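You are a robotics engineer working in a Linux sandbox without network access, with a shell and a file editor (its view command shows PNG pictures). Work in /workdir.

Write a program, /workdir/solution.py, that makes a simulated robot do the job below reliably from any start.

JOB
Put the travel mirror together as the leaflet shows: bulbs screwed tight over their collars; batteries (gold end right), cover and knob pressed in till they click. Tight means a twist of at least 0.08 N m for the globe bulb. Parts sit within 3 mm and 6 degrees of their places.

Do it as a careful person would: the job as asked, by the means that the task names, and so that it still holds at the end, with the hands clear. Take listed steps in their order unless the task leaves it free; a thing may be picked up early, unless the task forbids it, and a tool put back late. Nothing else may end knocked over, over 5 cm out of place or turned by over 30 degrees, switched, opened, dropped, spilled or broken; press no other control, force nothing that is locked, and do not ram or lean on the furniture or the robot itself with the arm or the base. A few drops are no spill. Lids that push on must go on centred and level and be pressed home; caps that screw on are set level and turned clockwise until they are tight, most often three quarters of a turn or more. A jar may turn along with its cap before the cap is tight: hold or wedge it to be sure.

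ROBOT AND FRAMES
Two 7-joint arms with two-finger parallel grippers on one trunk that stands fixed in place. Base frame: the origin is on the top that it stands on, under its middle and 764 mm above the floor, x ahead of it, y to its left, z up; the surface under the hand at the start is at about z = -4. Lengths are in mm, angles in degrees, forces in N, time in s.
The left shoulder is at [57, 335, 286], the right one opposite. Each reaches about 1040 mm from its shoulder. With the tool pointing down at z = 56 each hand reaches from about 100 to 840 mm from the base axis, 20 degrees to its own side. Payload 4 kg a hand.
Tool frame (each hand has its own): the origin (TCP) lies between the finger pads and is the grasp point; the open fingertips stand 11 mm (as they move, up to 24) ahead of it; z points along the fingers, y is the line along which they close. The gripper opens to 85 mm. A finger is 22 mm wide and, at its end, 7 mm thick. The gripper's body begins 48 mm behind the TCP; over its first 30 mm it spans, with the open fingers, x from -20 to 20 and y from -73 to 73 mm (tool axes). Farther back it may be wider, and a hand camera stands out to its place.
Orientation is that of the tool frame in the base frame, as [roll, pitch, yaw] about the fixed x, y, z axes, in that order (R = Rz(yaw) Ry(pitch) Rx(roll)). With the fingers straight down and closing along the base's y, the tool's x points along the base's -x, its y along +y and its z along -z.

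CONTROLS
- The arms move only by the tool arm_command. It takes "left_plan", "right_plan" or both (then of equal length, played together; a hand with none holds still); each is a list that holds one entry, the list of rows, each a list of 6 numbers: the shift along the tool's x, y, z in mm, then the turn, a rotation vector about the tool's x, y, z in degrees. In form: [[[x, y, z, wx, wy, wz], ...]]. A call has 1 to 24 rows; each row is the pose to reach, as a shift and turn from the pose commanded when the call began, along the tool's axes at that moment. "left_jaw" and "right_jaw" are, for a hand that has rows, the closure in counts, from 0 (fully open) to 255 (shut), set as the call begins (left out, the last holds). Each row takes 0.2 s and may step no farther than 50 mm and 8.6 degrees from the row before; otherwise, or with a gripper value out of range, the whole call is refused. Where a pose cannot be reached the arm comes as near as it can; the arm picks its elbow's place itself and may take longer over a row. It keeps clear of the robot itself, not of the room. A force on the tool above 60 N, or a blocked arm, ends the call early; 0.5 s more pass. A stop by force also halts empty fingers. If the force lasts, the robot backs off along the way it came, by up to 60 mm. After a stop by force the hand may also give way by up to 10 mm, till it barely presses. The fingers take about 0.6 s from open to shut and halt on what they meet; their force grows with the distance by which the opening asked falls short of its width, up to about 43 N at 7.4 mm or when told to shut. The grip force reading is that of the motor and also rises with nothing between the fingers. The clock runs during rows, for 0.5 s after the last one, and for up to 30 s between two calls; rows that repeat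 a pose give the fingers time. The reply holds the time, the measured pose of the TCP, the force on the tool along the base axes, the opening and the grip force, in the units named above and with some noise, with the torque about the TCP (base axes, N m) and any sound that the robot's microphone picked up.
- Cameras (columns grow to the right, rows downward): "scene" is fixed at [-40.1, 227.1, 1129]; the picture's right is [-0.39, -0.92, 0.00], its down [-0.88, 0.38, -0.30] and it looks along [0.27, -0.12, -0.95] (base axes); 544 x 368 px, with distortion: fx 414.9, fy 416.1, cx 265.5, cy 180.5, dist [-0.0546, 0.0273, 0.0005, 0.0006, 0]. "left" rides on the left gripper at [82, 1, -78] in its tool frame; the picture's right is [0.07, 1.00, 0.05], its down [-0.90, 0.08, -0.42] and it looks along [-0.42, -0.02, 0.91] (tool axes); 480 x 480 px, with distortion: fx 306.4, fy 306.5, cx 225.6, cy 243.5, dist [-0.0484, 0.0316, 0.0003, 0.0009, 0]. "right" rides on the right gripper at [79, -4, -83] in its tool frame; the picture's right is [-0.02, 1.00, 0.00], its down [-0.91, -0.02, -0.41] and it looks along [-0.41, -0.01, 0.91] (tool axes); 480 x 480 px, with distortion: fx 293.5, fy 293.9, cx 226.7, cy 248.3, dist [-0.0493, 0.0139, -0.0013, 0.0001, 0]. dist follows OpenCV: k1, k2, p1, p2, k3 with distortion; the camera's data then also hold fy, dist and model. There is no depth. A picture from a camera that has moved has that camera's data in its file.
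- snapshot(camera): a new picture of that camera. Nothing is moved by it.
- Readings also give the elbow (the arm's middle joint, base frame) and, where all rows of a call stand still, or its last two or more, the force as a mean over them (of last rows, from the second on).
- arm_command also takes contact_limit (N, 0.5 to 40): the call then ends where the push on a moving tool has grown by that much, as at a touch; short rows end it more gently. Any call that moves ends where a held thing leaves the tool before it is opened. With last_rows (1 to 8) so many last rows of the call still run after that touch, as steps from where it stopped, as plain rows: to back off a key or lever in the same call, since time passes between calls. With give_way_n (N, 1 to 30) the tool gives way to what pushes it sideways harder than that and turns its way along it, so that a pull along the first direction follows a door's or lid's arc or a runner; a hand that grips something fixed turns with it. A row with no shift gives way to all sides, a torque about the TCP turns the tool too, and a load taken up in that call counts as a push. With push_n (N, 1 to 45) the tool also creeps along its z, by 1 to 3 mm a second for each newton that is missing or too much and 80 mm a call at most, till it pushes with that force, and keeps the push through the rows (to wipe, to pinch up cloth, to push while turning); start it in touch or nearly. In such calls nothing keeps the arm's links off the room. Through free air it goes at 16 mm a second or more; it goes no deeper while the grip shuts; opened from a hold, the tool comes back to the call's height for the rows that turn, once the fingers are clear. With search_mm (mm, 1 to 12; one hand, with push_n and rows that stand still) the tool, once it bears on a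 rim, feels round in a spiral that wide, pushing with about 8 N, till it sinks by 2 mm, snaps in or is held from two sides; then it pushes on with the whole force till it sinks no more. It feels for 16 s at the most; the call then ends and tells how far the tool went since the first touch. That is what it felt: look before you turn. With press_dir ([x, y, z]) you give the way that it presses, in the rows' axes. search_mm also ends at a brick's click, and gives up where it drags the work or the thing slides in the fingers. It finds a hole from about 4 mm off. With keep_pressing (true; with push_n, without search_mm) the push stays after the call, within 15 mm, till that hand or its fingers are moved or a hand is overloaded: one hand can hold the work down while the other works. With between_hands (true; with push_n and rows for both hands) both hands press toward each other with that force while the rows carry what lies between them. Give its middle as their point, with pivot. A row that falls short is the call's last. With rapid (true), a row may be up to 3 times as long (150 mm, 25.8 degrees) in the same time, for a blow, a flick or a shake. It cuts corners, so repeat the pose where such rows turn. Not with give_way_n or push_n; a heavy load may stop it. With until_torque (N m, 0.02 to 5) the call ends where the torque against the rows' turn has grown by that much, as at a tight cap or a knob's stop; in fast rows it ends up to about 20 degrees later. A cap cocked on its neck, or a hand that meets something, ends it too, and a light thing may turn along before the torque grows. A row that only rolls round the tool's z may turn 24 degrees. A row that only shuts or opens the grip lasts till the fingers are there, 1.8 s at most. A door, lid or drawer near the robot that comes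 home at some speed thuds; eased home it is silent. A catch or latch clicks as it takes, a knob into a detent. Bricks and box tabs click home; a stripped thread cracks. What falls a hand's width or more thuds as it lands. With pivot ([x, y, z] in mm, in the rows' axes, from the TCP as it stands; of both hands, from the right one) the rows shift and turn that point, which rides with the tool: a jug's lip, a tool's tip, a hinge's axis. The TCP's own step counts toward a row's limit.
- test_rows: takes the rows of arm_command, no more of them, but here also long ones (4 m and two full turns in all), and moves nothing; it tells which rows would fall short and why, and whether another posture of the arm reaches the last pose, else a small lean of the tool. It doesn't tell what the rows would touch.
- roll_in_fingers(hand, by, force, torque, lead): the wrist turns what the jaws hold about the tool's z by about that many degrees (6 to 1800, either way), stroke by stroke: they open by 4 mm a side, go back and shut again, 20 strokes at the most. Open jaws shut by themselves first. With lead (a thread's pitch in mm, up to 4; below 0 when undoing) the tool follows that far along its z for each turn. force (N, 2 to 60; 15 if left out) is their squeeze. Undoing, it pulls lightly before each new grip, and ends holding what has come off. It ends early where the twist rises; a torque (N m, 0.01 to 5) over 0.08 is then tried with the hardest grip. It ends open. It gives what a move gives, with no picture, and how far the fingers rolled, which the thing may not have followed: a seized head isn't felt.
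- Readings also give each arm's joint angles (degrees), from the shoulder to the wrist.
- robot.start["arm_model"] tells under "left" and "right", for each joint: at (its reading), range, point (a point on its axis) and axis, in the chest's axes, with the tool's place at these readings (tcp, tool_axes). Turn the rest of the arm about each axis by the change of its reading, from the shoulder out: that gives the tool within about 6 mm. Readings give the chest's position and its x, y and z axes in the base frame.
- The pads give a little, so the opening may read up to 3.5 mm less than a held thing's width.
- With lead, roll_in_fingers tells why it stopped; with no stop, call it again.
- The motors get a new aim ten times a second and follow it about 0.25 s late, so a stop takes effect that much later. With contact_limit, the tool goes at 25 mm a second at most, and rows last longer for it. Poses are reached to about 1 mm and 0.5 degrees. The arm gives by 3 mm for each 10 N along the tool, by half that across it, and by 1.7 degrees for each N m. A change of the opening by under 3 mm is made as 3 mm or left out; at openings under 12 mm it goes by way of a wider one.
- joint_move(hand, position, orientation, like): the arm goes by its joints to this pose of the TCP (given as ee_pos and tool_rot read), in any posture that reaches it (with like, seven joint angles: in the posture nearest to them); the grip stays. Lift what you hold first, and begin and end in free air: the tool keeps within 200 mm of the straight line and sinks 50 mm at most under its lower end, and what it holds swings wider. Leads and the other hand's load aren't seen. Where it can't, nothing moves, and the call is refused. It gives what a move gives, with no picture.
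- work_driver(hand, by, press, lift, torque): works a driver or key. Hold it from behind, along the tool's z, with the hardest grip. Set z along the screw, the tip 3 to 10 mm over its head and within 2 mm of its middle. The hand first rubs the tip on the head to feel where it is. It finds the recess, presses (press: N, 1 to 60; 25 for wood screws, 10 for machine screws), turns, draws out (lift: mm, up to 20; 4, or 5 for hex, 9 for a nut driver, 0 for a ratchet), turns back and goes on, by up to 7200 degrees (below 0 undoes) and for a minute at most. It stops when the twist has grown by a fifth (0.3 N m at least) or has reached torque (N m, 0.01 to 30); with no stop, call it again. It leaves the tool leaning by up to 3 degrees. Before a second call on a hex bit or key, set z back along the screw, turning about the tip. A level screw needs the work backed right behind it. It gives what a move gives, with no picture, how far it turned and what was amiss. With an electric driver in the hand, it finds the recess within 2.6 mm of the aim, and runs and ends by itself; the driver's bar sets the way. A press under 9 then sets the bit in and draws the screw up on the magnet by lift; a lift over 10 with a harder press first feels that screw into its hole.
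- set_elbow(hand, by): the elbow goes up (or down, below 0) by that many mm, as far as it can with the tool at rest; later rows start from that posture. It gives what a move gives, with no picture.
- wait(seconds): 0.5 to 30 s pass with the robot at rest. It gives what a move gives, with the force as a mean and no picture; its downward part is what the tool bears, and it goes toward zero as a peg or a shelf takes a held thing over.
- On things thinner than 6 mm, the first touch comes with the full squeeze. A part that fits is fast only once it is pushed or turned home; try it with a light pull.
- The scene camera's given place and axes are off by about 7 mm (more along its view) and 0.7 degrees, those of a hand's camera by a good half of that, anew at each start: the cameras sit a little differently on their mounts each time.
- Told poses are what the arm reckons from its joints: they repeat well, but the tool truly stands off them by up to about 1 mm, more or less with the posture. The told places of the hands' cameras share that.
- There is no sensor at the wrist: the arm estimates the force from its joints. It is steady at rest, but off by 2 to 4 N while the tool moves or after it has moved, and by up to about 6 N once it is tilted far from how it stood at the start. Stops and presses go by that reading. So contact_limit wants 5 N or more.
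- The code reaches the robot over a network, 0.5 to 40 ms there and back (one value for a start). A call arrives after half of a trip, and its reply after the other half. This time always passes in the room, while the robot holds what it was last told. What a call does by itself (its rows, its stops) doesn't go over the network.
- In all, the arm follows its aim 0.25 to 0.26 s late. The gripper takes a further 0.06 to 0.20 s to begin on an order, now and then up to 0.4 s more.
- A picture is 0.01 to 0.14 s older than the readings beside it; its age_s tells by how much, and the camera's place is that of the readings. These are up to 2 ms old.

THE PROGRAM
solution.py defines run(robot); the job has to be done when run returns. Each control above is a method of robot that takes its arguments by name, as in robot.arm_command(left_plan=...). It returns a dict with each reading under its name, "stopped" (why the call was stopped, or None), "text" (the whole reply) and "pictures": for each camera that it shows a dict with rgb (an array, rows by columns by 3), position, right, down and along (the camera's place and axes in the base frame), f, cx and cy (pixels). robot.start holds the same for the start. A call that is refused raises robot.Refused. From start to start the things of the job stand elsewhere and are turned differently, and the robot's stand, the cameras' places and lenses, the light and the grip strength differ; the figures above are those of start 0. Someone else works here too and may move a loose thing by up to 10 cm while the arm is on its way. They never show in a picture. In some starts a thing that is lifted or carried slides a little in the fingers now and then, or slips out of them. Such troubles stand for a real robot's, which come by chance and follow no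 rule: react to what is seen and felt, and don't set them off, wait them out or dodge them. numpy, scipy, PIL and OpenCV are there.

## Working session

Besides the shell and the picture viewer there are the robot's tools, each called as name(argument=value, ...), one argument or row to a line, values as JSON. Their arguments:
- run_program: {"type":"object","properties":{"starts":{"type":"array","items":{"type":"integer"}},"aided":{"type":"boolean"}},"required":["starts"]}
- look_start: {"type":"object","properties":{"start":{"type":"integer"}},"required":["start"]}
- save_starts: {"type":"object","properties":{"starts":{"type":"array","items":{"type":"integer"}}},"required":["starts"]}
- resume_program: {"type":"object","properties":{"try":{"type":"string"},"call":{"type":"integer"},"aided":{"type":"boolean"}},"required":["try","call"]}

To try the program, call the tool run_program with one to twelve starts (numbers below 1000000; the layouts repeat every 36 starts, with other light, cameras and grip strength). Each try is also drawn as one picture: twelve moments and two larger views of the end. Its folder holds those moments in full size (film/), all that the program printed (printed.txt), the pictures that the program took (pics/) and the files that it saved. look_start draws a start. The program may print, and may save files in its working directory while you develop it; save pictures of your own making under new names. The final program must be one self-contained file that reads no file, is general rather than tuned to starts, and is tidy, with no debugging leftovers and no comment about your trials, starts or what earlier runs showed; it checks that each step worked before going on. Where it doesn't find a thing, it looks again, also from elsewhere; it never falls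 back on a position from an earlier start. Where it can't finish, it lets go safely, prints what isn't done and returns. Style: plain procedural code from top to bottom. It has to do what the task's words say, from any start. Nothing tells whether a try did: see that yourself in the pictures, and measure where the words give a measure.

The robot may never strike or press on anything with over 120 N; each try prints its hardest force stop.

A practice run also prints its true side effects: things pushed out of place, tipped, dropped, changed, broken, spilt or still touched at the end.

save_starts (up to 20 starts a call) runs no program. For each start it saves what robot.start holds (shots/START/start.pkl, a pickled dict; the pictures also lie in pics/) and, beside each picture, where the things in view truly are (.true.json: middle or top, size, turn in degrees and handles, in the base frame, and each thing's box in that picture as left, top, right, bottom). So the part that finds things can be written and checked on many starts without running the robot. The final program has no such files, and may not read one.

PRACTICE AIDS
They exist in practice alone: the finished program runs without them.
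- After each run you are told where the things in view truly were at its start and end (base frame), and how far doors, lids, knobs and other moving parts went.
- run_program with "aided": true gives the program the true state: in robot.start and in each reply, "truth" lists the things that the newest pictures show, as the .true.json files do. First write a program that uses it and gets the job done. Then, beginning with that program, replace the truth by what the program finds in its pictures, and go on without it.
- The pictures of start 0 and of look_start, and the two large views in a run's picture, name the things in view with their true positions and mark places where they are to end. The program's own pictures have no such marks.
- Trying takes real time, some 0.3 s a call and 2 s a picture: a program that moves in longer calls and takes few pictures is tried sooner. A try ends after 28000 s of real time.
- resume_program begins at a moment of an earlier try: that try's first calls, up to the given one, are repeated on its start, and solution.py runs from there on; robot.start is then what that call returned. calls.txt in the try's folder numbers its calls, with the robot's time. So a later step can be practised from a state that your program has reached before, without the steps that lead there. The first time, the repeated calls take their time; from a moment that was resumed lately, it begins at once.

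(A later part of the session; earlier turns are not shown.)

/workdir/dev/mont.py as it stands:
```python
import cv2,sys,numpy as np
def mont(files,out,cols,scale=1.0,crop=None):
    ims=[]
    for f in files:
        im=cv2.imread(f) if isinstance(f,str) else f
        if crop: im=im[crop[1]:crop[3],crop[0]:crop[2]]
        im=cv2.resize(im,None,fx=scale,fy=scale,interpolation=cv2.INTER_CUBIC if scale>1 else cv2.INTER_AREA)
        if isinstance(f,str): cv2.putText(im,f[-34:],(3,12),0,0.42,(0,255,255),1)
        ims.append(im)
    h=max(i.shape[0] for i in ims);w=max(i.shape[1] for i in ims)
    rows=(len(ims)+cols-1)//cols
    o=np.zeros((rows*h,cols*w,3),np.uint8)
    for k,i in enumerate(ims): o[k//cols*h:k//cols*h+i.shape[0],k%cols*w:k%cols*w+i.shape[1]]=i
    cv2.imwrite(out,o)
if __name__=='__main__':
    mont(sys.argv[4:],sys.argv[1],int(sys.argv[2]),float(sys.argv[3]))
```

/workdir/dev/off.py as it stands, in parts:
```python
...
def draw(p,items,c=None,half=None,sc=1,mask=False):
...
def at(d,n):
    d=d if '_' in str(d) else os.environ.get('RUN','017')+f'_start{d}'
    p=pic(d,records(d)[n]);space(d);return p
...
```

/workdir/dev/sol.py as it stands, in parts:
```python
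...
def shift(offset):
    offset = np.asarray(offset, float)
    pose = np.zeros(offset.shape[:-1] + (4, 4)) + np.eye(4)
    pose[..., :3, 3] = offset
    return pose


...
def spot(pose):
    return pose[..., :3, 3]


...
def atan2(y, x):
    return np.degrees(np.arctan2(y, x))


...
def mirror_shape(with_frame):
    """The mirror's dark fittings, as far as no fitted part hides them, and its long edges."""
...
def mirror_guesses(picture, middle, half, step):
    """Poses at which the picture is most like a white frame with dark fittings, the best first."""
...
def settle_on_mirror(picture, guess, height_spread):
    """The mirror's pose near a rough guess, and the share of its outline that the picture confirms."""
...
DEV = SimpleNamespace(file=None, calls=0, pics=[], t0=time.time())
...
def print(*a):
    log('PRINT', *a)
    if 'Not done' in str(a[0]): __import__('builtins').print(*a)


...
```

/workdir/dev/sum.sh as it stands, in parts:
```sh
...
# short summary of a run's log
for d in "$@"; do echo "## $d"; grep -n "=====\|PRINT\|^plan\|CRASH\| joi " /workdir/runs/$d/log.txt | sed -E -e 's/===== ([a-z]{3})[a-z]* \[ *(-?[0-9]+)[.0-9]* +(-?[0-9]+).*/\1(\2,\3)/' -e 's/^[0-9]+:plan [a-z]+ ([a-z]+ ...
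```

run_program(
  starts=[216,217,218,219,220,221,222,223,224,225,226,231],
)

```text
start 216: the program ran to its end; ended at 1220 s after 767 calls; force stops 0; side effects: none; picture: runs/026_start216/film.png
truly, at the start (base frame, mm): travel mirror middle [328.0, 94.0, 22.0], turned -92.0 degrees; chrome collar middle [285.0, -116.0, 12.0], turned -92.0 degrees; chrome collar middle [144.0, -297.0, 4.0], turned -9.0 degrees; chrome collar middle [59.0, -180.0, 4.0], turned 16.0 degrees; chrome collar middle [75.0, -67.0, 4.0], turned 162.0 degrees; chrome collar middle [217.0, -300.0, 12.0], turned -76.0 degrees; chrome collar middle [217.0, -242.0, 12.0], turned -92.0 degrees; globe bulb middle [447.0, 321.0, 34.0], turned -92.0 degrees; globe bulb middle [489.0, 198.0, 23.0], turned 179.0 degrees; globe bulb middle [351.0, 474.0, 23.0], turned -94.0 degrees; globe bulb middle [496.0, 389.0, 25.0], turned -15.0 degrees; globe bulb middle [501.0, 456.0, 23.0], turned 23.0 degrees; globe bulb middle [436.0, 471.0, 23.0], turned -110.0 degrees; battery middle [364.0, -118.0, 11.0], turned -2.0 degrees; battery middle [363.0, -164.0, 11.0], turned 178.0 degrees; battery middle [362.0, -211.0, 11.0], turned 178.0 degrees
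truly, at the end (base frame, mm): travel mirror middle [326.0, 95.0, 22.0], turned -91.0 degrees; chrome collar middle [287.0, -23.0, 33.0], turned 27.0 degrees; chrome collar middle [421.0, 211.0, 33.0], turned -143.0 degrees; chrome collar middle [415.0, -26.0, 33.0], turned 74.0 degrees; chrome collar middle [357.0, 212.0, 33.0], turned 79.0 degrees; chrome collar middle [351.0, -24.0, 33.0], turned -18.0 degrees; chrome collar middle [292.0, 214.0, 33.0], turned -76.0 degrees; globe bulb middle [420.0, 211.0, 53.0], turned 13.0 degrees; globe bulb middle [415.0, -26.0, 53.0], turned 63.0 degrees; globe bulb middle [293.0, 214.0, 53.0], turned 132.0 degrees; globe bulb middle [351.0, -24.0, 53.0], turned 162.0 degrees; globe bulb middle [287.0, -23.0, 53.0], turned -69.0 degrees; globe bulb middle [356.0, 212.0, 53.0], turned 86.0 degrees; battery cover middle [226.0, 123.0, 34.0], turned -91.0 degrees; dimmer knob middle [222.0, -23.0, 34.0], turned -59.0 degrees; dragon t-shirt middle [71.0, -653.0, 37.0], its own corners (two of the hem, then the upper outer ends) [[-63.0, -605.0, -2.0], [72.0, -635.0, -3.0], [-17.0, -727.0, -1.0], [4.0, -573.0, -3.0]], the middle of its top edge [210.0, -666.0, 5.0], 13% lying open

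start 217: the program ran to its end; ended at 91 s after 49 calls; force stops 0; side effects: none; picture: runs/026_start217/film.png
truly, at the start (base frame, mm): travel mirror middle [283.0, -34.0, 23.0], turned -91.0 degrees; chrome collar middle [31.0, -229.0, 4.0], turned -27.0 degrees; chrome collar middle [241.0, -304.0, 12.0], turned -91.0 degrees; chrome collar middle [240.0, -367.0, 12.0], turned -91.0 degrees; chrome collar middle [180.0, -240.0, 12.0], turned -91.0 degrees; chrome collar middle [176.0, -435.0, 10.0], turned 177.0 degrees; chrome collar middle [-6.0, -380.0, 4.0], turned 90.0 degrees; globe bulb middle [362.0, 333.0, 24.0], turned 91.0 degrees; globe bulb middle [262.0, 332.0, 24.0], turned -124.0 degrees; globe bulb middle [457.0, 249.0, 24.0], turned -51.0 degrees; globe bulb middle [469.0, 178.0, 14.0], turned -19.0 degrees; globe bulb middle [260.0, 193.0, 34.0], turned -91.0 degrees; globe bulb middle [325.0, 140.0, 24.0], turned -164.0 degrees; battery middle [321.0, -242.0, 12.0], turned -1.0 degrees; battery middle [344.0, -477.0, 3.0], turned -11.0 degrees; battery middle [319.0, -335.0, 12.0], turned 179.0 degrees
truly, at the end (base frame, mm): travel mirror middle [283.0, -34.0, 23.0], turned -91.0 degrees; chrome collar middle [31.0, -229.0, 4.0], turned -27.0 degrees; chrome collar middle [241.0, -304.0, 12.0], turned -91.0 degrees; chrome collar middle [240.0, -367.0, 12.0], turned -91.0 degrees; chrome collar middle [180.0, -240.0, 12.0], turned -91.0 degrees; chrome collar middle [176.0, -435.0, 10.0], turned 177.0 degrees; chrome collar middle [-6.0, -380.0, 4.0], turned 90.0 degrees; globe bulb middle [362.0, 333.0, 24.0], turned 91.0 degrees; globe bulb middle [262.0, 332.0, 24.0], turned -124.0 degrees; globe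 bulb middle [457.0, 249.0, 24.0], turned -51.0 degrees; globe bulb middle [469.0, 178.0, 14.0], turned -19.0 degrees; globe bulb middle [260.0, 193.0, 34.0], turned -91.0 degrees; globe bulb middle [325.0, 140.0, 24.0], turned -164.0 degrees; battery middle [321.0, -242.0, 12.0], turned -1.0 degrees; battery middle [344.0, -477.0, 3.0], turned -11.0 degrees; battery middle [319.0, -335.0, 12.0], turned 179.0 degrees
Not done: 4 x battery.
Not done: 1 x cover.
Not done: 1 x knob.
Not done: 6 x collar.
Not done: 6 x bulb.

start 218: the program ran to its end; ended at 1262 s after 764 calls; force stops 0; side effects: none; picture: runs/026_start218/film.png
truly, at the start (base frame, mm): travel mirror middle [375.0, 53.0, 26.0], turned -101.0 degrees; chrome collar middle [295.0, -158.0, 15.0], turned -101.0 degrees; chrome collar middle [282.0, -224.0, 15.0], turned -101.0 degrees; chrome collar middle [270.0, -289.0, 15.0], turned -101.0 degrees; chrome collar middle [229.0, -145.0, 15.0], turned -101.0 degrees; chrome collar middle [96.0, -199.0, 7.0], turned -29.0 degrees; chrome collar middle [204.0, -277.0, 15.0], turned -101.0 degrees; globe bulb middle [538.0, 439.0, 27.0], turned 128.0 degrees; globe bulb middle [550.0, 341.0, 38.0], turned -101.0 degrees; globe bulb middle [595.0, 329.0, 27.0], turned 169.0 degrees; globe bulb middle [477.0, 355.0, 38.0], turned -101.0 degrees; globe bulb middle [377.0, 249.0, 24.0], turned -18.0 degrees; globe bulb middle [386.0, 445.0, 27.0], turned 142.0 degrees; battery middle [377.0, -172.0, 15.0], turned -11.0 degrees; battery middle [368.0, -221.0, 15.0], turned 169.0 degrees; battery middle [359.0, -269.0, 15.0], turned 169.0 degrees
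truly, at the end (base frame, mm): travel mirror middle [372.0, 50.0, 26.0], turned -102.0 degrees; chrome collar middle [310.0, -65.0, 37.0], turned -23.0 degrees; chrome collar middle [492.0, 153.0, 37.0], turned -158.0 degrees; chrome collar middle [426.0, 165.0, 37.0], turned -130.0 degrees; chrome collar middle [375.0, -78.0, 37.0], turned 7.0 degrees; chrome collar middle [360.0, 179.0, 37.0], turned -144.0 degrees; chrome collar middle [442.0, -92.0, 37.0], turned -53.0 degrees; globe bulb middle [375.0, -78.0, 58.0], turned 111.0 degrees; globe bulb middle [492.0, 152.0, 58.0], turned 66.0 degrees; globe bulb middle [310.0, -64.0, 58.0], turned -149.0 degrees; globe bulb middle [426.0, 165.0, 58.0], turned 35.0 degrees; globe bulb middle [360.0, 179.0, 58.0], turned 71.0 degrees; globe bulb middle [441.0, -91.0, 58.0], turned -2.0 degrees; battery cover middle [274.0, 98.0, 39.0], turned 78.0 degrees; dimmer knob middle [243.0, -52.0, 38.0], turned -37.0 degrees; dragon t-shirt middle [3.0, -644.0, 40.0], its own corners (two of the hem, then the upper outer ends) [[-122.0, -576.0, 0.0], [7.0, -626.0, 0.0], [-95.0, -703.0, 2.0], [-51.0, -554.0, 0.0]], the middle of its top edge [138.0, -679.0, 8.0], 13% lying open

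start 219: the program ran to its end; ended at 1205 s after 753 calls; force stops 0; side effects: none; picture: runs/026_start219/film.png
truly, at the start (base frame, mm): travel mirror middle [359.0, 46.0, 24.0], turned -84.0 degrees; chrome collar middle [442.0, -342.0, 13.0], turned -103.0 degrees; chrome collar middle [352.0, -246.0, 13.0], turned -84.0 degrees; chrome collar middle [359.0, -312.0, 13.0], turned -84.0 degrees; chrome collar middle [102.0, -177.0, 5.0], turned -103.0 degrees; chrome collar middle [222.0, -323.0, 5.0], turned -8.0 degrees; chrome collar middle [304.0, -358.0, 13.0], turned 178.0 degrees; globe bulb middle [476.0, 421.0, 25.0], turned -70.0 degrees; globe bulb middle [497.0, 347.0, 22.0], turned -102.0 degrees; globe bulb middle [336.0, 411.0, 25.0], turned -113.0 degrees; globe bulb middle [369.0, 365.0, 36.0], turned -78.0 degrees; globe bulb middle [303.0, 283.0, 36.0], turned -58.0 degrees; globe bulb middle [387.0, 239.0, 25.0], turned -71.0 degrees; battery middle [428.0, -169.0, 13.0], turned 6.0 degrees; battery middle [433.0, -218.0, 13.0], turned -174.0 degrees; battery middle [438.0, -267.0, 13.0], turned -174.0 degrees
truly, at the end (base frame, mm): travel mirror middle [360.0, 45.0, 24.0], turned -84.0 degrees; chrome collar middle [444.0, 180.0, 35.0], turned -142.0 degrees; chrome collar middle [310.0, 164.0, 35.0], turned -63.0 degrees; chrome collar middle [470.0, -68.0, 35.0], turned -98.0 degrees; chrome collar middle [337.0, -82.0, 35.0], turned 43.0 degrees; chrome collar middle [377.0, 172.0, 35.0], turned 126.0 degrees; globe bulb middle [403.0, -75.0, 56.0], turned 149.0 degrees; globe bulb middle [337.0, -82.0, 56.0], turned -118.0 degrees; globe bulb middle [309.0, 165.0, 56.0], turned -171.0 degrees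; globe bulb middle [443.0, 180.0, 56.0], turned 120.0 degrees; globe bulb middle [376.0, 172.0, 56.0], turned 170.0 degrees; globe bulb middle [470.0, -68.0, 56.0], turned -132.0 degrees; battery cover middle [252.0, 61.0, 37.0], turned -84.0 degrees; dimmer knob middle [269.0, -92.0, 36.0], turned -51.0 degrees; dragon t-shirt middle [208.0, -729.0, 38.0], its own corners (two of the hem, then the upper outer ends) [[69.0, -701.0, -2.0], [207.0, -711.0, -2.0], [131.0, -815.0, 0.0], [130.0, -659.0, -2.0]], the middle of its top edge [348.0, -723.0, 6.0], 13% lying open; rust skirt middle [367.0, 822.0, 6.0], its own corners (two of the hem, then the upper outer ends) [[129.0, 1040.0, 1.0], [183.0, 557.0, -2.0], [611.0, 673.0, 6.0], [573.0, 1020.0, 6.0]], the middle of its top edge [591.0, 857.0, 6.0], 100% lying open

start 220: the program ran to its end; ended at 1500 s after 1000 calls; force stops 0; side effects: none; picture: runs/026_start220/film.png
truly, at the start (base frame, mm): travel mirror middle [330.0, 41.0, 21.0], turned -88.0 degrees; chrome collar middle [70.0, -88.0, 1.0], turned 152.0 degrees; chrome collar middle [299.0, -251.0, 10.0], turned -88.0 degrees; chrome collar middle [160.0, -246.0, 1.0], turned -104.0 degrees; chrome collar middle [283.0, -409.0, 1.0], turned -65.0 degrees; chrome collar middle [232.0, -253.0, 10.0], turned -88.0 degrees; chrome collar middle [234.0, -320.0, 10.0], turned -88.0 degrees; globe bulb middle [486.0, 204.0, 21.0], turned -85.0 degrees; globe bulb middle [299.0, 433.0, 22.0], turned 85.0 degrees; globe bulb middle [388.0, 413.0, 21.0], turned 57.0 degrees; globe bulb middle [431.0, 436.0, 22.0], turned 164.0 degrees; globe bulb middle [293.0, 284.0, 33.0], turned 170.0 degrees; globe bulb middle [291.0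, 358.0, 33.0], turned 97.0 degrees; battery middle [382.0, -180.0, 9.0], turned 2.0 degrees; battery middle [383.0, -230.0, 9.0], turned -178.0 degrees; battery middle [458.0, -350.0, 9.0], turned -29.0 degrees
truly, at the end (base frame, mm): travel mirror middle [332.0, 42.0, 21.0], turned -88.0 degrees; chrome collar middle [433.0, -82.0, 32.0], turned -163.0 degrees; chrome collar middle [366.0, -82.0, 32.0], turned -12.0 degrees; chrome collar middle [427.0, 170.0, 32.0], turned 122.0 degrees; chrome collar middle [359.0, 167.0, 32.0], turned -49.0 degrees; chrome collar middle [291.0, 166.0, 32.0], turned -179.0 degrees; chrome collar middle [298.0, -84.0, 32.0], turned -14.0 degrees; globe bulb middle [433.0, -81.0, 53.0], turned -5.0 degrees; globe bulb middle [298.0, -85.0, 53.0], turned 14.0 degrees; globe bulb middle [291.0, 166.0, 53.0], turned 127.0 degrees; globe bulb middle [365.0, -83.0, 53.0], turned 66.0 degrees; globe bulb middle [426.0, 169.0, 53.0], turned -89.0 degrees; globe bulb middle [359.0, 168.0, 53.0], turned -177.0 degrees; battery cover middle [225.0, 67.0, 34.0], turned -89.0 degrees; dimmer knob middle [229.0, -88.0, 33.0], turned -60.0 degrees; dragon t-shirt middle [117.0, -719.0, 34.0], its own corners (two of the hem, then the upper outer ends) [[-19.0, -680.0, -5.0], [117.0, -701.0, -6.0], [34.0, -798.0, -4.0], [46.0, -643.0, -6.0]], the middle of its top edge [257.0, -724.0, 2.0], 13% lying open

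start 221: the program ran to its end; ended at 1452 s after 842 calls; force stops 0; side effects: none; picture: runs/026_start221/film.png
truly, at the start (base frame, mm): travel mirror middle [317.0, 130.0, 27.0], turned -82.0 degrees; chrome collar middle [253.0, -293.0, 16.0], turned 91.0 degrees; chrome collar middle [320.0, -162.0, 16.0], turned -82.0 degrees; chrome collar middle [309.0, -274.0, 16.0], turned -157.0 degrees; chrome collar middle [244.0, -105.0, 16.0], turned -82.0 degrees; chrome collar middle [136.0, -164.0, 7.0], turned 156.0 degrees; chrome collar middle [67.0, -211.0, 7.0], turned 106.0 degrees; globe bulb middle [372.0, 536.0, 28.0], turned -91.0 degrees; globe bulb middle [439.0, 437.0, 28.0], turned 130.0 degrees; globe bulb middle [249.0, 502.0, 28.0], turned -61.0 degrees; globe bulb middle [305.0, 521.0, 28.0], turned -151.0 degrees; globe bulb middle [253.0, 364.0, 39.0], turned -157.0 degrees; globe bulb middle [325.0, 321.0, 28.0], turned -179.0 degrees; battery middle [393.0, -82.0, 15.0], turned 8.0 degrees; battery middle [431.0, -267.0, 15.0], turned 5.0 degrees; battery middle [407.0, -180.0, 15.0], turned -172.0 degrees
truly, at the end (base frame, mm): travel mirror middle [316.0, 131.0, 27.0], turned -81.0 degrees; chrome collar middle [430.0, 23.0, 38.0], turned 175.0 degrees; chrome collar middle [298.0, 4.0, 38.0], turned -3.0 degrees; chrome collar middle [326.0, 258.0, 38.0], turned -162.0 degrees; chrome collar middle [364.0, 14.0, 38.0], turned 46.0 degrees; chrome collar middle [392.0, 269.0, 38.0], turned 135.0 degrees; chrome collar middle [260.0, 248.0, 38.0], turned 41.0 degrees; globe bulb middle [260.0, 249.0, 59.0], turned 110.0 degrees; globe bulb middle [297.0, 3.0, 59.0], turned -95.0 degrees; globe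 bulb middle [364.0, 13.0, 59.0], turned 64.0 degrees; globe bulb middle [326.0, 259.0, 59.0], turned 39.0 degrees; globe bulb middle [392.0, 269.0, 59.0], turned -11.0 degrees; globe bulb middle [430.0, 23.0, 59.0], turned 78.0 degrees; battery cover middle [207.0, 143.0, 40.0], turned 99.0 degrees; dimmer knob middle [231.0, -9.0, 39.0], turned -30.0 degrees; dragon t-shirt middle [193.0, -650.0, 40.0], its own corners (two of the hem, then the upper outer ends) [[53.0, -627.0, 1.0], [191.0, -632.0, 1.0], [119.0, -738.0, 2.0], [113.0, -583.0, 0.0]], the middle of its top edge [332.0, -639.0, 8.0], 13% lying open

start 222: the program ran to its end; ended at 1879 s after 1100 calls; force stops 0; side effects: none; picture: runs/026_start222/film.png
truly, at the start (base frame, mm): travel mirror middle [306.0, 41.0, 18.0], turned -93.0 degrees; chrome collar middle [258.0, -168.0, 7.0], turned -93.0 degrees; chrome collar middle [254.0, -232.0, 7.0], turned -93.0 degrees; chrome collar middle [251.0, -296.0, 7.0], turned -93.0 degrees; chrome collar middle [197.0, -367.0, 4.0], turned 102.0 degrees; chrome collar middle [190.0, -229.0, 7.0], turned -93.0 degrees; chrome collar middle [77.0, -239.0, -1.0], turned 71.0 degrees; globe bulb middle [495.0, 225.0, 21.0], turned -18.0 degrees; globe bulb middle [631.0, 311.0, 7.0], turned -69.0 degrees; globe bulb middle [403.0, 203.0, 17.0], turned -91.0 degrees; globe bulb middle [479.0, 418.0, 19.0], turned 57.0 degrees; globe bulb middle [331.0, 214.0, 18.0], turned -107.0 degrees; globe bulb middle [395.0, 390.0, 18.0], turned 77.0 degrees; battery middle [337.0, -172.0, 6.0], turned -3.0 degrees; battery middle [335.0, -219.0, 6.0], turned 177.0 degrees; battery middle [379.0, -401.0, -2.0], turned -127.0 degrees
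truly, at the end (base frame, mm): travel mirror middle [305.0, 42.0, 18.0], turned -92.0 degrees; chrome collar middle [328.0, -77.0, 28.0], turned 28.0 degrees; chrome collar middle [273.0, 162.0, 28.0], turned -81.0 degrees; chrome collar middle [265.0, -74.0, 28.0], turned 11.0 degrees; chrome collar middle [401.0, 156.0, 28.0], turned -87.0 degrees; chrome collar middle [392.0, -79.0, 28.0], turned 10.0 degrees; chrome collar middle [338.0, 159.0, 28.0], turned -79.0 degrees; globe bulb middle [401.0, 157.0, 48.0], turned -6.0 degrees; globe bulb middle [274.0, 162.0, 48.0], turned 67.0 degrees; globe bulb middle [265.0, -74.0, 48.0], turned 28.0 degrees; globe bulb middle [338.0, 159.0, 48.0], turned -27.0 degrees; globe bulb middle [392.0, -79.0, 48.0], turned 130.0 degrees; globe bulb middle [328.0, -77.0, 48.0], turned 142.0 degrees; battery cover middle [206.0, 73.0, 30.0], turned -92.0 degrees; dimmer knob middle [200.0, -74.0, 29.0], turned -50.0 degrees; dragon t-shirt middle [31.0, -700.0, 32.0], its own corners (two of the hem, then the upper outer ends) [[-102.0, -649.0, -7.0], [32.0, -682.0, -7.0], [-59.0, -772.0, -6.0], [-34.0, -618.0, -8.0]], the middle of its top edge [170.0, -716.0, 0.0], 13% lying open
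truly, parts that move: laptop lid turns from 0 (shut) to 125 (open) degrees: 110.1 at the start, 110.1 to 110.1 on the way, 110.1 at the end; lint roller's sticky roll turns from 0 (shut) to 360 (open) degrees: 0 at the start, 0 to 0 on the way, 0 at the end

start 223: the program ran to its end; ended at 1449 s after 922 calls; force stops 0; side effects: none; picture: runs/026_start223/film.png
truly, at the start (base frame, mm): travel mirror middle [323.0, 100.0, 22.0], turned -89.0 degrees; chrome collar middle [128.0, -50.0, 2.0], turned 49.0 degrees; chrome collar middle [82.0, -237.0, 2.0], turned 56.0 degrees; chrome collar middle [255.0, -299.0, 11.0], turned -59.0 degrees; chrome collar middle [222.0, -118.0, 11.0], turned -89.0 degrees; chrome collar middle [76.0, -166.0, 2.0], turned 36.0 degrees; chrome collar middle [225.0, -249.0, 11.0], turned -89.0 degrees; globe bulb middle [416.0, 502.0, 23.0], turned 98.0 degrees; globe bulb middle [483.0, 354.0, 23.0], turned 139.0 degrees; globe bulb middle [394.0, 286.0, 19.0], turned 171.0 degrees; globe bulb middle [480.0, 238.0, 23.0], turned 94.0 degrees; globe bulb middle [300.0, 279.0, 23.0], turned -127.0 degrees; globe bulb middle [282.0, 464.0, 19.0], turned 146.0 degrees; battery middle [370.0, -115.0, 10.0], turned 1.0 degrees; battery middle [370.0, -163.0, 10.0], turned -179.0 degrees; battery middle [446.0, -340.0, 1.0], turned 179.0 degrees
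truly, at the end (base frame, mm): travel mirror middle [323.0, 102.0, 22.0], turned -89.0 degrees; chrome collar middle [349.0, 225.0, 32.0], turned 48.0 degrees; chrome collar middle [284.0, 223.0, 32.0], turned -92.0 degrees; chrome collar middle [414.0, 226.0, 32.0], turned -73.0 degrees; chrome collar middle [355.0, -19.0, 32.0], turned 33.0 degrees; chrome collar middle [290.0, -20.0, 32.0], turned 96.0 degrees; chrome collar middle [421.0, -16.0, 32.0], turned 32.0 degrees; globe bulb middle [355.0, -19.0, 53.0], turned -77.0 degrees; globe bulb middle [283.0, 222.0, 53.0], turned -100.0 degrees; globe bulb middle [421.0, -17.0, 53.0], turned 167.0 degrees; globe bulb middle [415.0, 226.0, 53.0], turned -132.0 degrees; globe bulb middle [290.0, -20.0, 53.0], turned 111.0 degrees; globe bulb middle [349.0, 224.0, 53.0], turned 12.0 degrees; battery cover middle [219.0, 126.0, 34.0], turned 92.0 degrees; dimmer knob middle [223.0, -24.0, 33.0], turned -26.0 degrees; dragon t-shirt middle [100.0, -658.0, 36.0], its own corners (two of the hem, then the upper outer ends) [[-37.0, -616.0, -4.0], [100.0, -640.0, -4.0], [15.0, -735.0, -3.0], [29.0, -580.0, -4.0]], the middle of its top edge [239.0, -664.0, 4.0], 13% lying open

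start 224: the program ran to its end; ended at 1326 s after 830 calls; force stops 0; side effects: none; picture: runs/026_start224/film.png
truly, at the start (base frame, mm): travel mirror middle [376.0, -111.0, 24.0], turned -77.0 degrees; chrome collar middle [310.0, -577.0, 6.0], turned 92.0 degrees; chrome collar middle [401.0, -384.0, 14.0], turned -77.0 degrees; chrome collar middle [193.0, -469.0, 6.0], turned -175.0 degrees; chrome collar middle [326.0, -337.0, 14.0], turned -77.0 degrees; chrome collar middle [378.0, -515.0, 14.0], turned 97.0 degrees; chrome collar middle [354.0, -459.0, 14.0], turned -77.0 degrees; globe bulb middle [400.0, 384.0, 14.0], turned -102.0 degrees; globe bulb middle [465.0, 217.0, 24.0], turned 6.0 degrees; globe bulb middle [366.0, 119.0, 35.0], turned -77.0 degrees; globe bulb middle [482.0, 110.0, 25.0], turned 179.0 degrees; globe bulb middle [372.0, 263.0, 25.0], turned 6.0 degrees; globe bulb middle [256.0, 244.0, 24.0], turned -84.0 degrees; battery middle [464.0, -304.0, 13.0], turned 13.0 degrees; battery middle [564.0, -522.0, 5.0], turned -126.0 degrees; battery middle [484.0, -394.0, 13.0], turned -167.0 degrees
truly, at the end (base frame, mm): travel mirror middle [374.0, -110.0, 24.0], turned -77.0 degrees; chrome collar middle [376.0, 9.0, 34.0], turned 105.0 degrees; chrome collar middle [438.0, 22.0, 34.0], turned 137.0 degrees; chrome collar middle [315.0, -4.0, 34.0], turned -79.0 degrees; globe bulb middle [488.0, -205.0, 54.0], turned 21.0 degrees; globe bulb middle [438.0, 23.0, 54.0], turned 6.0 degrees; globe bulb middle [376.0, 9.0, 54.0], turned 29.0 degrees; globe bulb middle [365.0, -232.0, 54.0], turned -61.0 degrees; globe bulb middle [315.0, -4.0, 54.0], turned 19.0 degrees; battery cover middle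 [272.0, -107.0, 36.0], turned -77.0 degrees; dragon t-shirt middle [315.0, -899.0, 39.0], its own corners (two of the hem, then the upper outer ends) [[173.0, -887.0, 0.0], [311.0, -881.0, -1.0], [249.0, -993.0, 1.0], [230.0, -838.0, -1.0]], the middle of its top edge [453.0, -876.0, 7.0], 13% lying open; rust skirt middle [295.0, 660.0, 8.0], its own corners (two of the hem, then the upper outer ends) [[32.0, 851.0, 8.0], [142.0, 374.0, 8.0], [554.0, 540.0, 7.0], [476.0, 881.0, 7.0]], the middle of its top edge [513.0, 721.0, 7.0], 100% lying open; ironing pad middle [296.0, 660.0, 2.0], turned -77.0 degrees

start 225: the program ran to its end; ended at 1337 s after 824 calls; force stops 0; side effects: none; picture: runs/026_start225/film.png
truly, at the start (base frame, mm): travel mirror middle [374.0, -325.0, 25.0], turned -81.0 degrees; chrome collar middle [144.0, -501.0, 5.0], turned -177.0 degrees; chrome collar middle [381.0, -618.0, 14.0], turned -81.0 degrees; chrome collar middle [159.0, -671.0, 5.0], turned -159.0 degrees; chrome collar middle [382.0, -723.0, 14.0], turned -41.0 degrees; chrome collar middle [315.0, -628.0, 14.0], turned -81.0 degrees; chrome collar middle [327.0, -738.0, 14.0], turned 127.0 degrees; globe bulb middle [439.0, 58.0, 23.0], turned 16.0 degrees; globe bulb middle [497.0, -25.0, 26.0], turned 158.0 degrees; globe bulb middle [495.0, -107.0, 26.0], turned 166.0 degrees; globe bulb middle [348.0, 63.0, 25.0], turned -171.0 degrees; globe bulb middle [306.0, -91.0, 37.0], turned -85.0 degrees; globe bulb middle [304.0, 5.0, 52.0], turned 65.0 degrees; battery middle [453.0, -539.0, 13.0], turned 9.0 degrees; battery middle [461.0, -586.0, 13.0], turned -171.0 degrees; battery middle [469.0, -635.0, 13.0], turned -171.0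 degrees
truly, at the end (base frame, mm): travel mirror middle [375.0, -326.0, 25.0], turned -81.0 degrees; chrome collar middle [318.0, -209.0, 36.0], turned -167.0 degrees; chrome collar middle [425.0, -443.0, 36.0], turned 49.0 degrees; chrome collar middle [490.0, -432.0, 36.0], turned 89.0 degrees; chrome collar middle [358.0, -455.0, 36.0], turned 4.0 degrees; globe bulb middle [384.0, -198.0, 57.0], turned 116.0 degrees; globe bulb middle [358.0, -455.0, 57.0], turned -36.0 degrees; globe bulb middle [491.0, -432.0, 57.0], turned -114.0 degrees; globe bulb middle [318.0, -209.0, 57.0], turned 113.0 degrees; globe bulb middle [450.0, -187.0, 57.0], turned 104.0 degrees; globe bulb middle [425.0, -444.0, 57.0], turned -119.0 degrees; battery cover middle [266.0, -316.0, 37.0], turned -81.0 degrees; dimmer knob middle [292.0, -468.0, 36.0], turned -21.0 degrees

start 226: the program ran to its end; ended at 1153 s after 732 calls; force stops 0; side effects: none; picture: runs/026_start226/film.png
truly, at the start (base frame, mm): travel mirror middle [294.0, 143.0, 20.0], turned -90.0 degrees; chrome collar middle [253.0, -79.0, 9.0], turned -90.0 degrees; chrome collar middle [253.0, -147.0, 9.0], turned -90.0 degrees; chrome collar middle [47.0, -225.0, 0.0], turned 76.0 degrees; chrome collar middle [274.0, -296.0, 5.0], turned -36.0 degrees; chrome collar middle [185.0, -146.0, 9.0], turned -90.0 degrees; chrome collar middle [185.0, -214.0, 9.0], turned -90.0 degrees; globe bulb middle [285.0, 515.0, 21.0], turned -50.0 degrees; globe bulb middle [415.0, 460.0, 31.0], turned -90.0 degrees; globe bulb middle [469.0, 382.0, 21.0], turned 135.0 degrees; globe bulb middle [341.0, 460.0, 31.0], turned -90.0 degrees; globe bulb middle [374.0, 547.0, 21.0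], turned 51.0 degrees; globe bulb middle [427.0, 519.0, 17.0], turned 131.0 degrees; battery middle [338.0, -79.0, 8.0], turned 0.0 degrees; battery middle [337.0, -129.0, 8.0], turned 180.0 degrees; battery middle [366.0, -289.0, 6.0], turned -81.0 degrees
truly, at the end (base frame, mm): travel mirror middle [294.0, 144.0, 20.0], turned -90.0 degrees; chrome collar middle [324.0, 269.0, 30.0], turned -105.0 degrees; chrome collar middle [257.0, 269.0, 30.0], turned -61.0 degrees; chrome collar middle [324.0, 20.0, 30.0], turned 122.0 degrees; chrome collar middle [392.0, 269.0, 30.0], turned -21.0 degrees; chrome collar middle [391.0, 20.0, 30.0], turned 45.0 degrees; chrome collar middle [256.0, 19.0, 30.0], turned 30.0 degrees; globe bulb middle [391.0, 19.0, 52.0], turned -20.0 degrees; globe bulb middle [325.0, 269.0, 52.0], turned 143.0 degrees; globe bulb middle [324.0, 19.0, 52.0], turned -66.0 degrees; globe bulb middle [392.0, 269.0, 52.0], turned 112.0 degrees; globe bulb middle [256.0, 19.0, 52.0], turned -163.0 degrees; globe bulb middle [257.0, 269.0, 52.0], turned -110.0 degrees; battery cover middle [188.0, 172.0, 32.0], turned 90.0 degrees; dimmer knob middle [188.0, 18.0, 31.0], turned -16.0 degrees; dragon t-shirt middle [54.0, -609.0, 33.0], its own corners (two of the hem, then the upper outer ends) [[-81.0, -564.0, -7.0], [55.0, -591.0, -7.0], [-32.0, -685.0, -5.0], [-15.0, -530.0, -7.0]], the middle of its top edge [193.0, -619.0, 1.0], 13% lying open

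start 231: the program ran to its end; ended at 1258 s after 774 calls; force stops 0; side effects: none; picture: runs/026_start231/film.png
truly, at the start (base frame, mm): travel mirror middle [365.0, 92.0, 19.0], turned -93.0 degrees; chrome collar middle [330.0, -351.0, -1.0], turned -81.0 degrees; chrome collar middle [311.0, -196.0, 8.0], turned -93.0 degrees; chrome collar middle [308.0, -264.0, 8.0], turned -93.0 degrees; chrome collar middle [247.0, -126.0, 8.0], turned -93.0 degrees; chrome collar middle [244.0, -193.0, 8.0], turned -93.0 degrees; chrome collar middle [81.0, -221.0, -1.0], turned -139.0 degrees; globe bulb middle [500.0, 267.0, 20.0], turned -66.0 degrees; globe bulb middle [542.0, 366.0, 20.0], turned -121.0 degrees; globe bulb middle [421.0, 332.0, 31.0], turned -27.0 degrees; globe bulb middle [425.0, 407.0, 31.0], turned -179.0 degrees; globe bulb middle [512.0, 476.0, 20.0], turned 111.0 degrees; globe bulb middle [383.0, 465.0, 20.0], turned 148.0 degrees; battery middle [399.0, -132.0, 7.0], turned -3.0 degrees; battery middle [464.0, -318.0, 7.0], turned -51.0 degrees; battery middle [394.0, -231.0, 7.0], turned 177.0 degrees
truly, at the end (base frame, mm): travel mirror middle [365.0, 92.0, 19.0], turned -93.0 degrees; chrome collar middle [456.0, -38.0, 30.0], turned -127.0 degrees; chrome collar middle [321.0, -32.0, 30.0], turned 7.0 degrees; chrome collar middle [401.0, 215.0, 30.0], turned -107.0 degrees; chrome collar middle [334.0, 218.0, 30.0], turned -77.0 degrees; chrome collar middle [468.0, 213.0, 30.0], turned -140.0 degrees; chrome collar middle [389.0, -34.0, 30.0], turned -82.0 degrees; globe bulb middle [401.0, 215.0, 51.0], turned 25.0 degrees; globe bulb middle [456.0, -37.0, 51.0], turned -62.0 degrees; globe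 bulb middle [468.0, 212.0, 51.0], turned -153.0 degrees; globe bulb middle [333.0, 218.0, 51.0], turned 57.0 degrees; globe bulb middle [389.0, -34.0, 51.0], turned -14.0 degrees; globe bulb middle [322.0, -31.0, 51.0], turned 91.0 degrees; battery cover middle [260.0, 125.0, 32.0], turned 87.0 degrees; dimmer knob middle [253.0, -30.0, 31.0], turned -5.0 degrees; dragon t-shirt middle [93.0, -649.0, 33.0], its own corners (two of the hem, then the upper outer ends) [[-41.0, -599.0, -7.0], [94.0, -631.0, -7.0], [3.0, -722.0, -6.0], [27.0, -568.0, -8.0]], the middle of its top edge [231.0, -665.0, 0.0], 13% lying open
```

```bash
cd /workdir; grep -v '^#' runs/026_start217/log.txt | cut -c1-220; grep snapshot runs/026_start217/log.txt | tr '\n' ' '; for d in runs/026*; do echo "$d: $(grep 'PRINT\|CRASH' $d/log.txt | sed 's/PRINT Trouble: //' | cut -c1-90 | tr '\n' '|')"; done
```

```text
bodies [236808]
settle [ 7.48 -5.57 -31.63 -0.79 0.17] [0.42]
PRINT Trouble: the mirror is not there
settle [-10.56 -4.7 -31.31 -3.69 0.14] [0.41]
PRINT Trouble: the mirror is not there
settle [-10.2 -4.97 -31.23 -3.74 0.15] [0.41]
PRINT Trouble: the mirror is not there
settle [ 1.92 -11.12 -31.85 -3.76 0.16] [0.43]
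PRINT Trouble: the mirror is not there
settle [-6.08 -1. 17.2 -1.03 -0.35] [0.14]
PRINT Trouble: the mirror is not there
settle [-10.51 3.89 -14.96 1.81 0.32] [0.15]
PRINT Trouble: the mirror is not there
PRINT Trouble: the mirror was not found
PRINT Not done: 4 x battery.
PRINT Not done: 1 x cover.
PRINT Not done: 1 x knob.
PRINT Not done: 6 x collar.
PRINT Not done: 6 x bulb.
#7 snapshot scene #11 snapshot left #14 snapshot left #17 snapshot left #20 snapshot left #23 snapshot left #26 snapshot left #29 snapshot left #32 snapshot left #35 snapshot left #41 snapshot right #44 snapshot right #47 snapshot right runs/026_start216: the collar is not where it was seen|
runs/026_start217: the mirror is not there|the mirror is not there|the mirror is not there|the mirror is not there|the mirror is not there|the mirror is not there|the mirror was not found|PRINT Not done: 4 x battery.|PRINT Not done: 1 x cover.|PRINT Not done: 1 x knob.|PRINT Not done: 6 x collar.|PRINT Not done: 6 x bulb.|
runs/026_start218: the battery is no longer where it was|
runs/026_start219: 
runs/026_start220: it found no way there; nothing moved|it found no way there; nothing moved|it found no way there; nothing moved|it found no way there; nothing moved|it found no way there; nothing moved|it found no way there; nothing moved|it found no way there; nothing moved|the collar is no longer where it was|
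runs/026_start221: the bulb is not where it was seen|
runs/026_start222: the bulb is not where it was seen|
runs/026_start223: the collar is no longer where it was|the left arm cannot get there|the left arm cannot get there|the bulb is held fast|the bulb is not where it was seen|
runs/026_start224: the collar is not where it was seen|the bulb is not where it was seen|
runs/026_start225: the bulb is not where it was seen|
runs/026_start226: 
runs/026_start231: the part slipped out of the fingers|the bulb is not where it was seen|
```

```bash
cd /workdir; export OMP_NUM_THREADS=1; cat > dev/t67.py <<'EOF'
from off import *
DEV.echo=1
ims=[]
guess=shift([380,-40,26])
for n,half in ((11,420),(14,150)):
    p=at('026_start217',n)
    g=mirror_guesses(p,spot(guess),half,3);guess=g[0]
    print([(spot(x).round(),round(atan2(x[1,0],x[0,0]))) for x in g[:6]])
    pose,sh=settle_on_mirror(p,guess,10)
    ims.append(draw(p,[(mirror_shape(True),guess),(mirror_shape(True),pose,(0,0,255))],sc=1.5))
cv2.imwrite('v/a.png',np.hstack(ims))
EOF
python3 dev/t67.py; grep -h "^settle\|^mirror" runs/02[156]*/log.txt | grep -v '^settle.* -\?0\.[0-9]* -\?[0-9.]* -\?[0-9.]* *\]' | head -0; for d in runs/02[156]*; do echo $(basename $d) $(grep -m1 "^settle" $d/log.txt) $(grep -m1 "^mirror" $d/log.txt | awk '{print $NF}'); done
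```

```text
[(array([290., -37.,  26.]), -90), (array([290., -28.,  26.]), -93), (array([281., -34.,  26.]), 87), (array([281., -34.,  26.]), 90), (array([293., -37.,  26.]), -87), (array([296., -22.,  26.]), -96)]
settle [ -7.35 -8.42 -34.47 -0.78 0.14] [0.98]
[(array([293.,  20.,  26.]), -90), (array([293.,  20.,  26.]), -87), (array([290., -25.,  26.]), -93), (array([281.,  20.,  26.]), 90), (array([293., -19.,  26.]), -96), (array([281., -25.,  26.]), 87)]
settle [ 7.48 -5.57 -31.63 -0.79 0.17] [0.42]
021_start11 settle [ -1.03 0.05 -13.79 0.03 0.25] [0.98] 301.43
021_start12 settle [-0.47 -1.77 -6.35 -1.08 0.19] [0.99] 309.32
021_start13 settle [-1.06 -1.21 0.28 -1.31 0.33] [0.98] 308.55
021_start14 settle [ 1.54 1.66 6.81 -0.08 0.33] [0.98] 312.26
021_start15 settle [ 3.69 2.61 13.12 0.28 0.18] [0.99] 318.10
021_start16 settle [ 0.84 0.62 -1.22 0.01 0.35] [0.98] 303.56
021_start17 settle [ 0.25 -1.78 -3.86 -0.93 0.22] [0.99] 303.69
021_start19 settle [ 1.22 0.99 -6.09 0.04 0.19] [0.99] 301.10
021_start20 settle [ 2.75 -1.8 -19.1 -0.06 0.21] [0.99] 298.42
021_start42 settle [ 1.77 -1.25 -16.31 0.38 0.14] [0.98] 299.84
021_start61 settle [ 1.53 0.86 -1.89 0.17 0.2 ] [0.99] 311.82
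021_start8 settle [ 1.39 0.39 -6.84 1.14 0.48] [0.98] 294.83
025_start21 settle [1.13 0.78 0.69 0.4 0.4 ] [0.98] 310.08
025_start22 settle [ 5.76 3.16 22.04 0.68 0.26] [0.98] 315.32
025_start24 settle [-0.71 1.62 8.63 -0.91 0.22] [0.98] 312.82
025_start26 settle [-0.65 -0.17 -8.76 -0.83 0.2 ] [0.99] 301.24
025_start27 settle [-0.59 -0.79 4.95 -0.11 0.13] [0.98] 312.51
025_start29 settle [-1.54 -0.07 -8.08 -0.85 0.16] [0.98] 302.87
025_start30 settle [-2.27 -0.18 -6.3 -0.61 0.3 ] [0.98] 302.42
025_start32 settle [ 0.79 2.19 14.57 -0.74 0.41] [0.98] 316.50
025_start34 settle [-0.93 -1.14 5.8 -1.14 0.27] [0.98] 313.23
025_start35 settle [ 0.82 1.47 8.14 -0.67 0.39] [0.98] 312.51
025_start38 settle [-0.54 0.15 16.62 -1.65 0.21] [0.99] 316.98
025_start51 settle [ 2.85 2.93 14.7 0.54 0.25] [0.98] 318.97
026_start216 settle [ -3.85 -2.41 -15.61 -1.56 0.23] [0.97] 301.98
026_start217 settle [ 7.48 -5.57 -31.63 -0.79 0.17] [0.42]
026_start218 settle [ 2.18 0.76 13.61 -1.74 0.15] [0.98] 314.69
026_start219 settle [ 0.11 0.29 12.17 0.35 0.16] [0.99] 315.60
026_start220 settle [-1.74 2.84 15.4 -0.94 0.25] [0.99] 319.63
026_start221 settle [ 1.41 2.91 12.38 -0.52 0.51] [0.98] 315.83
026_start222 settle [ 2.08 -0.85 -15.81 -0.42 0.32] [0.98] 299.72
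026_start223 settle [ 1.68 0.86 -4.16 1.16 0.31] [0.97] 307.55
026_start224 settle [ 2.12 0.66 -8.33 0.91 0.16] [0.99] 295.96
026_start225 settle [-8.96 2.71 18.97 0.36 0.24] [0.97] 316.13
026_start226 settle [ 0.21 2.54 13.23 -0.4 0.39] [0.98] 318.49
026_start231 settle [-1.66 1. 14.65 -0.07 0.13] [0.99] 317.03
```

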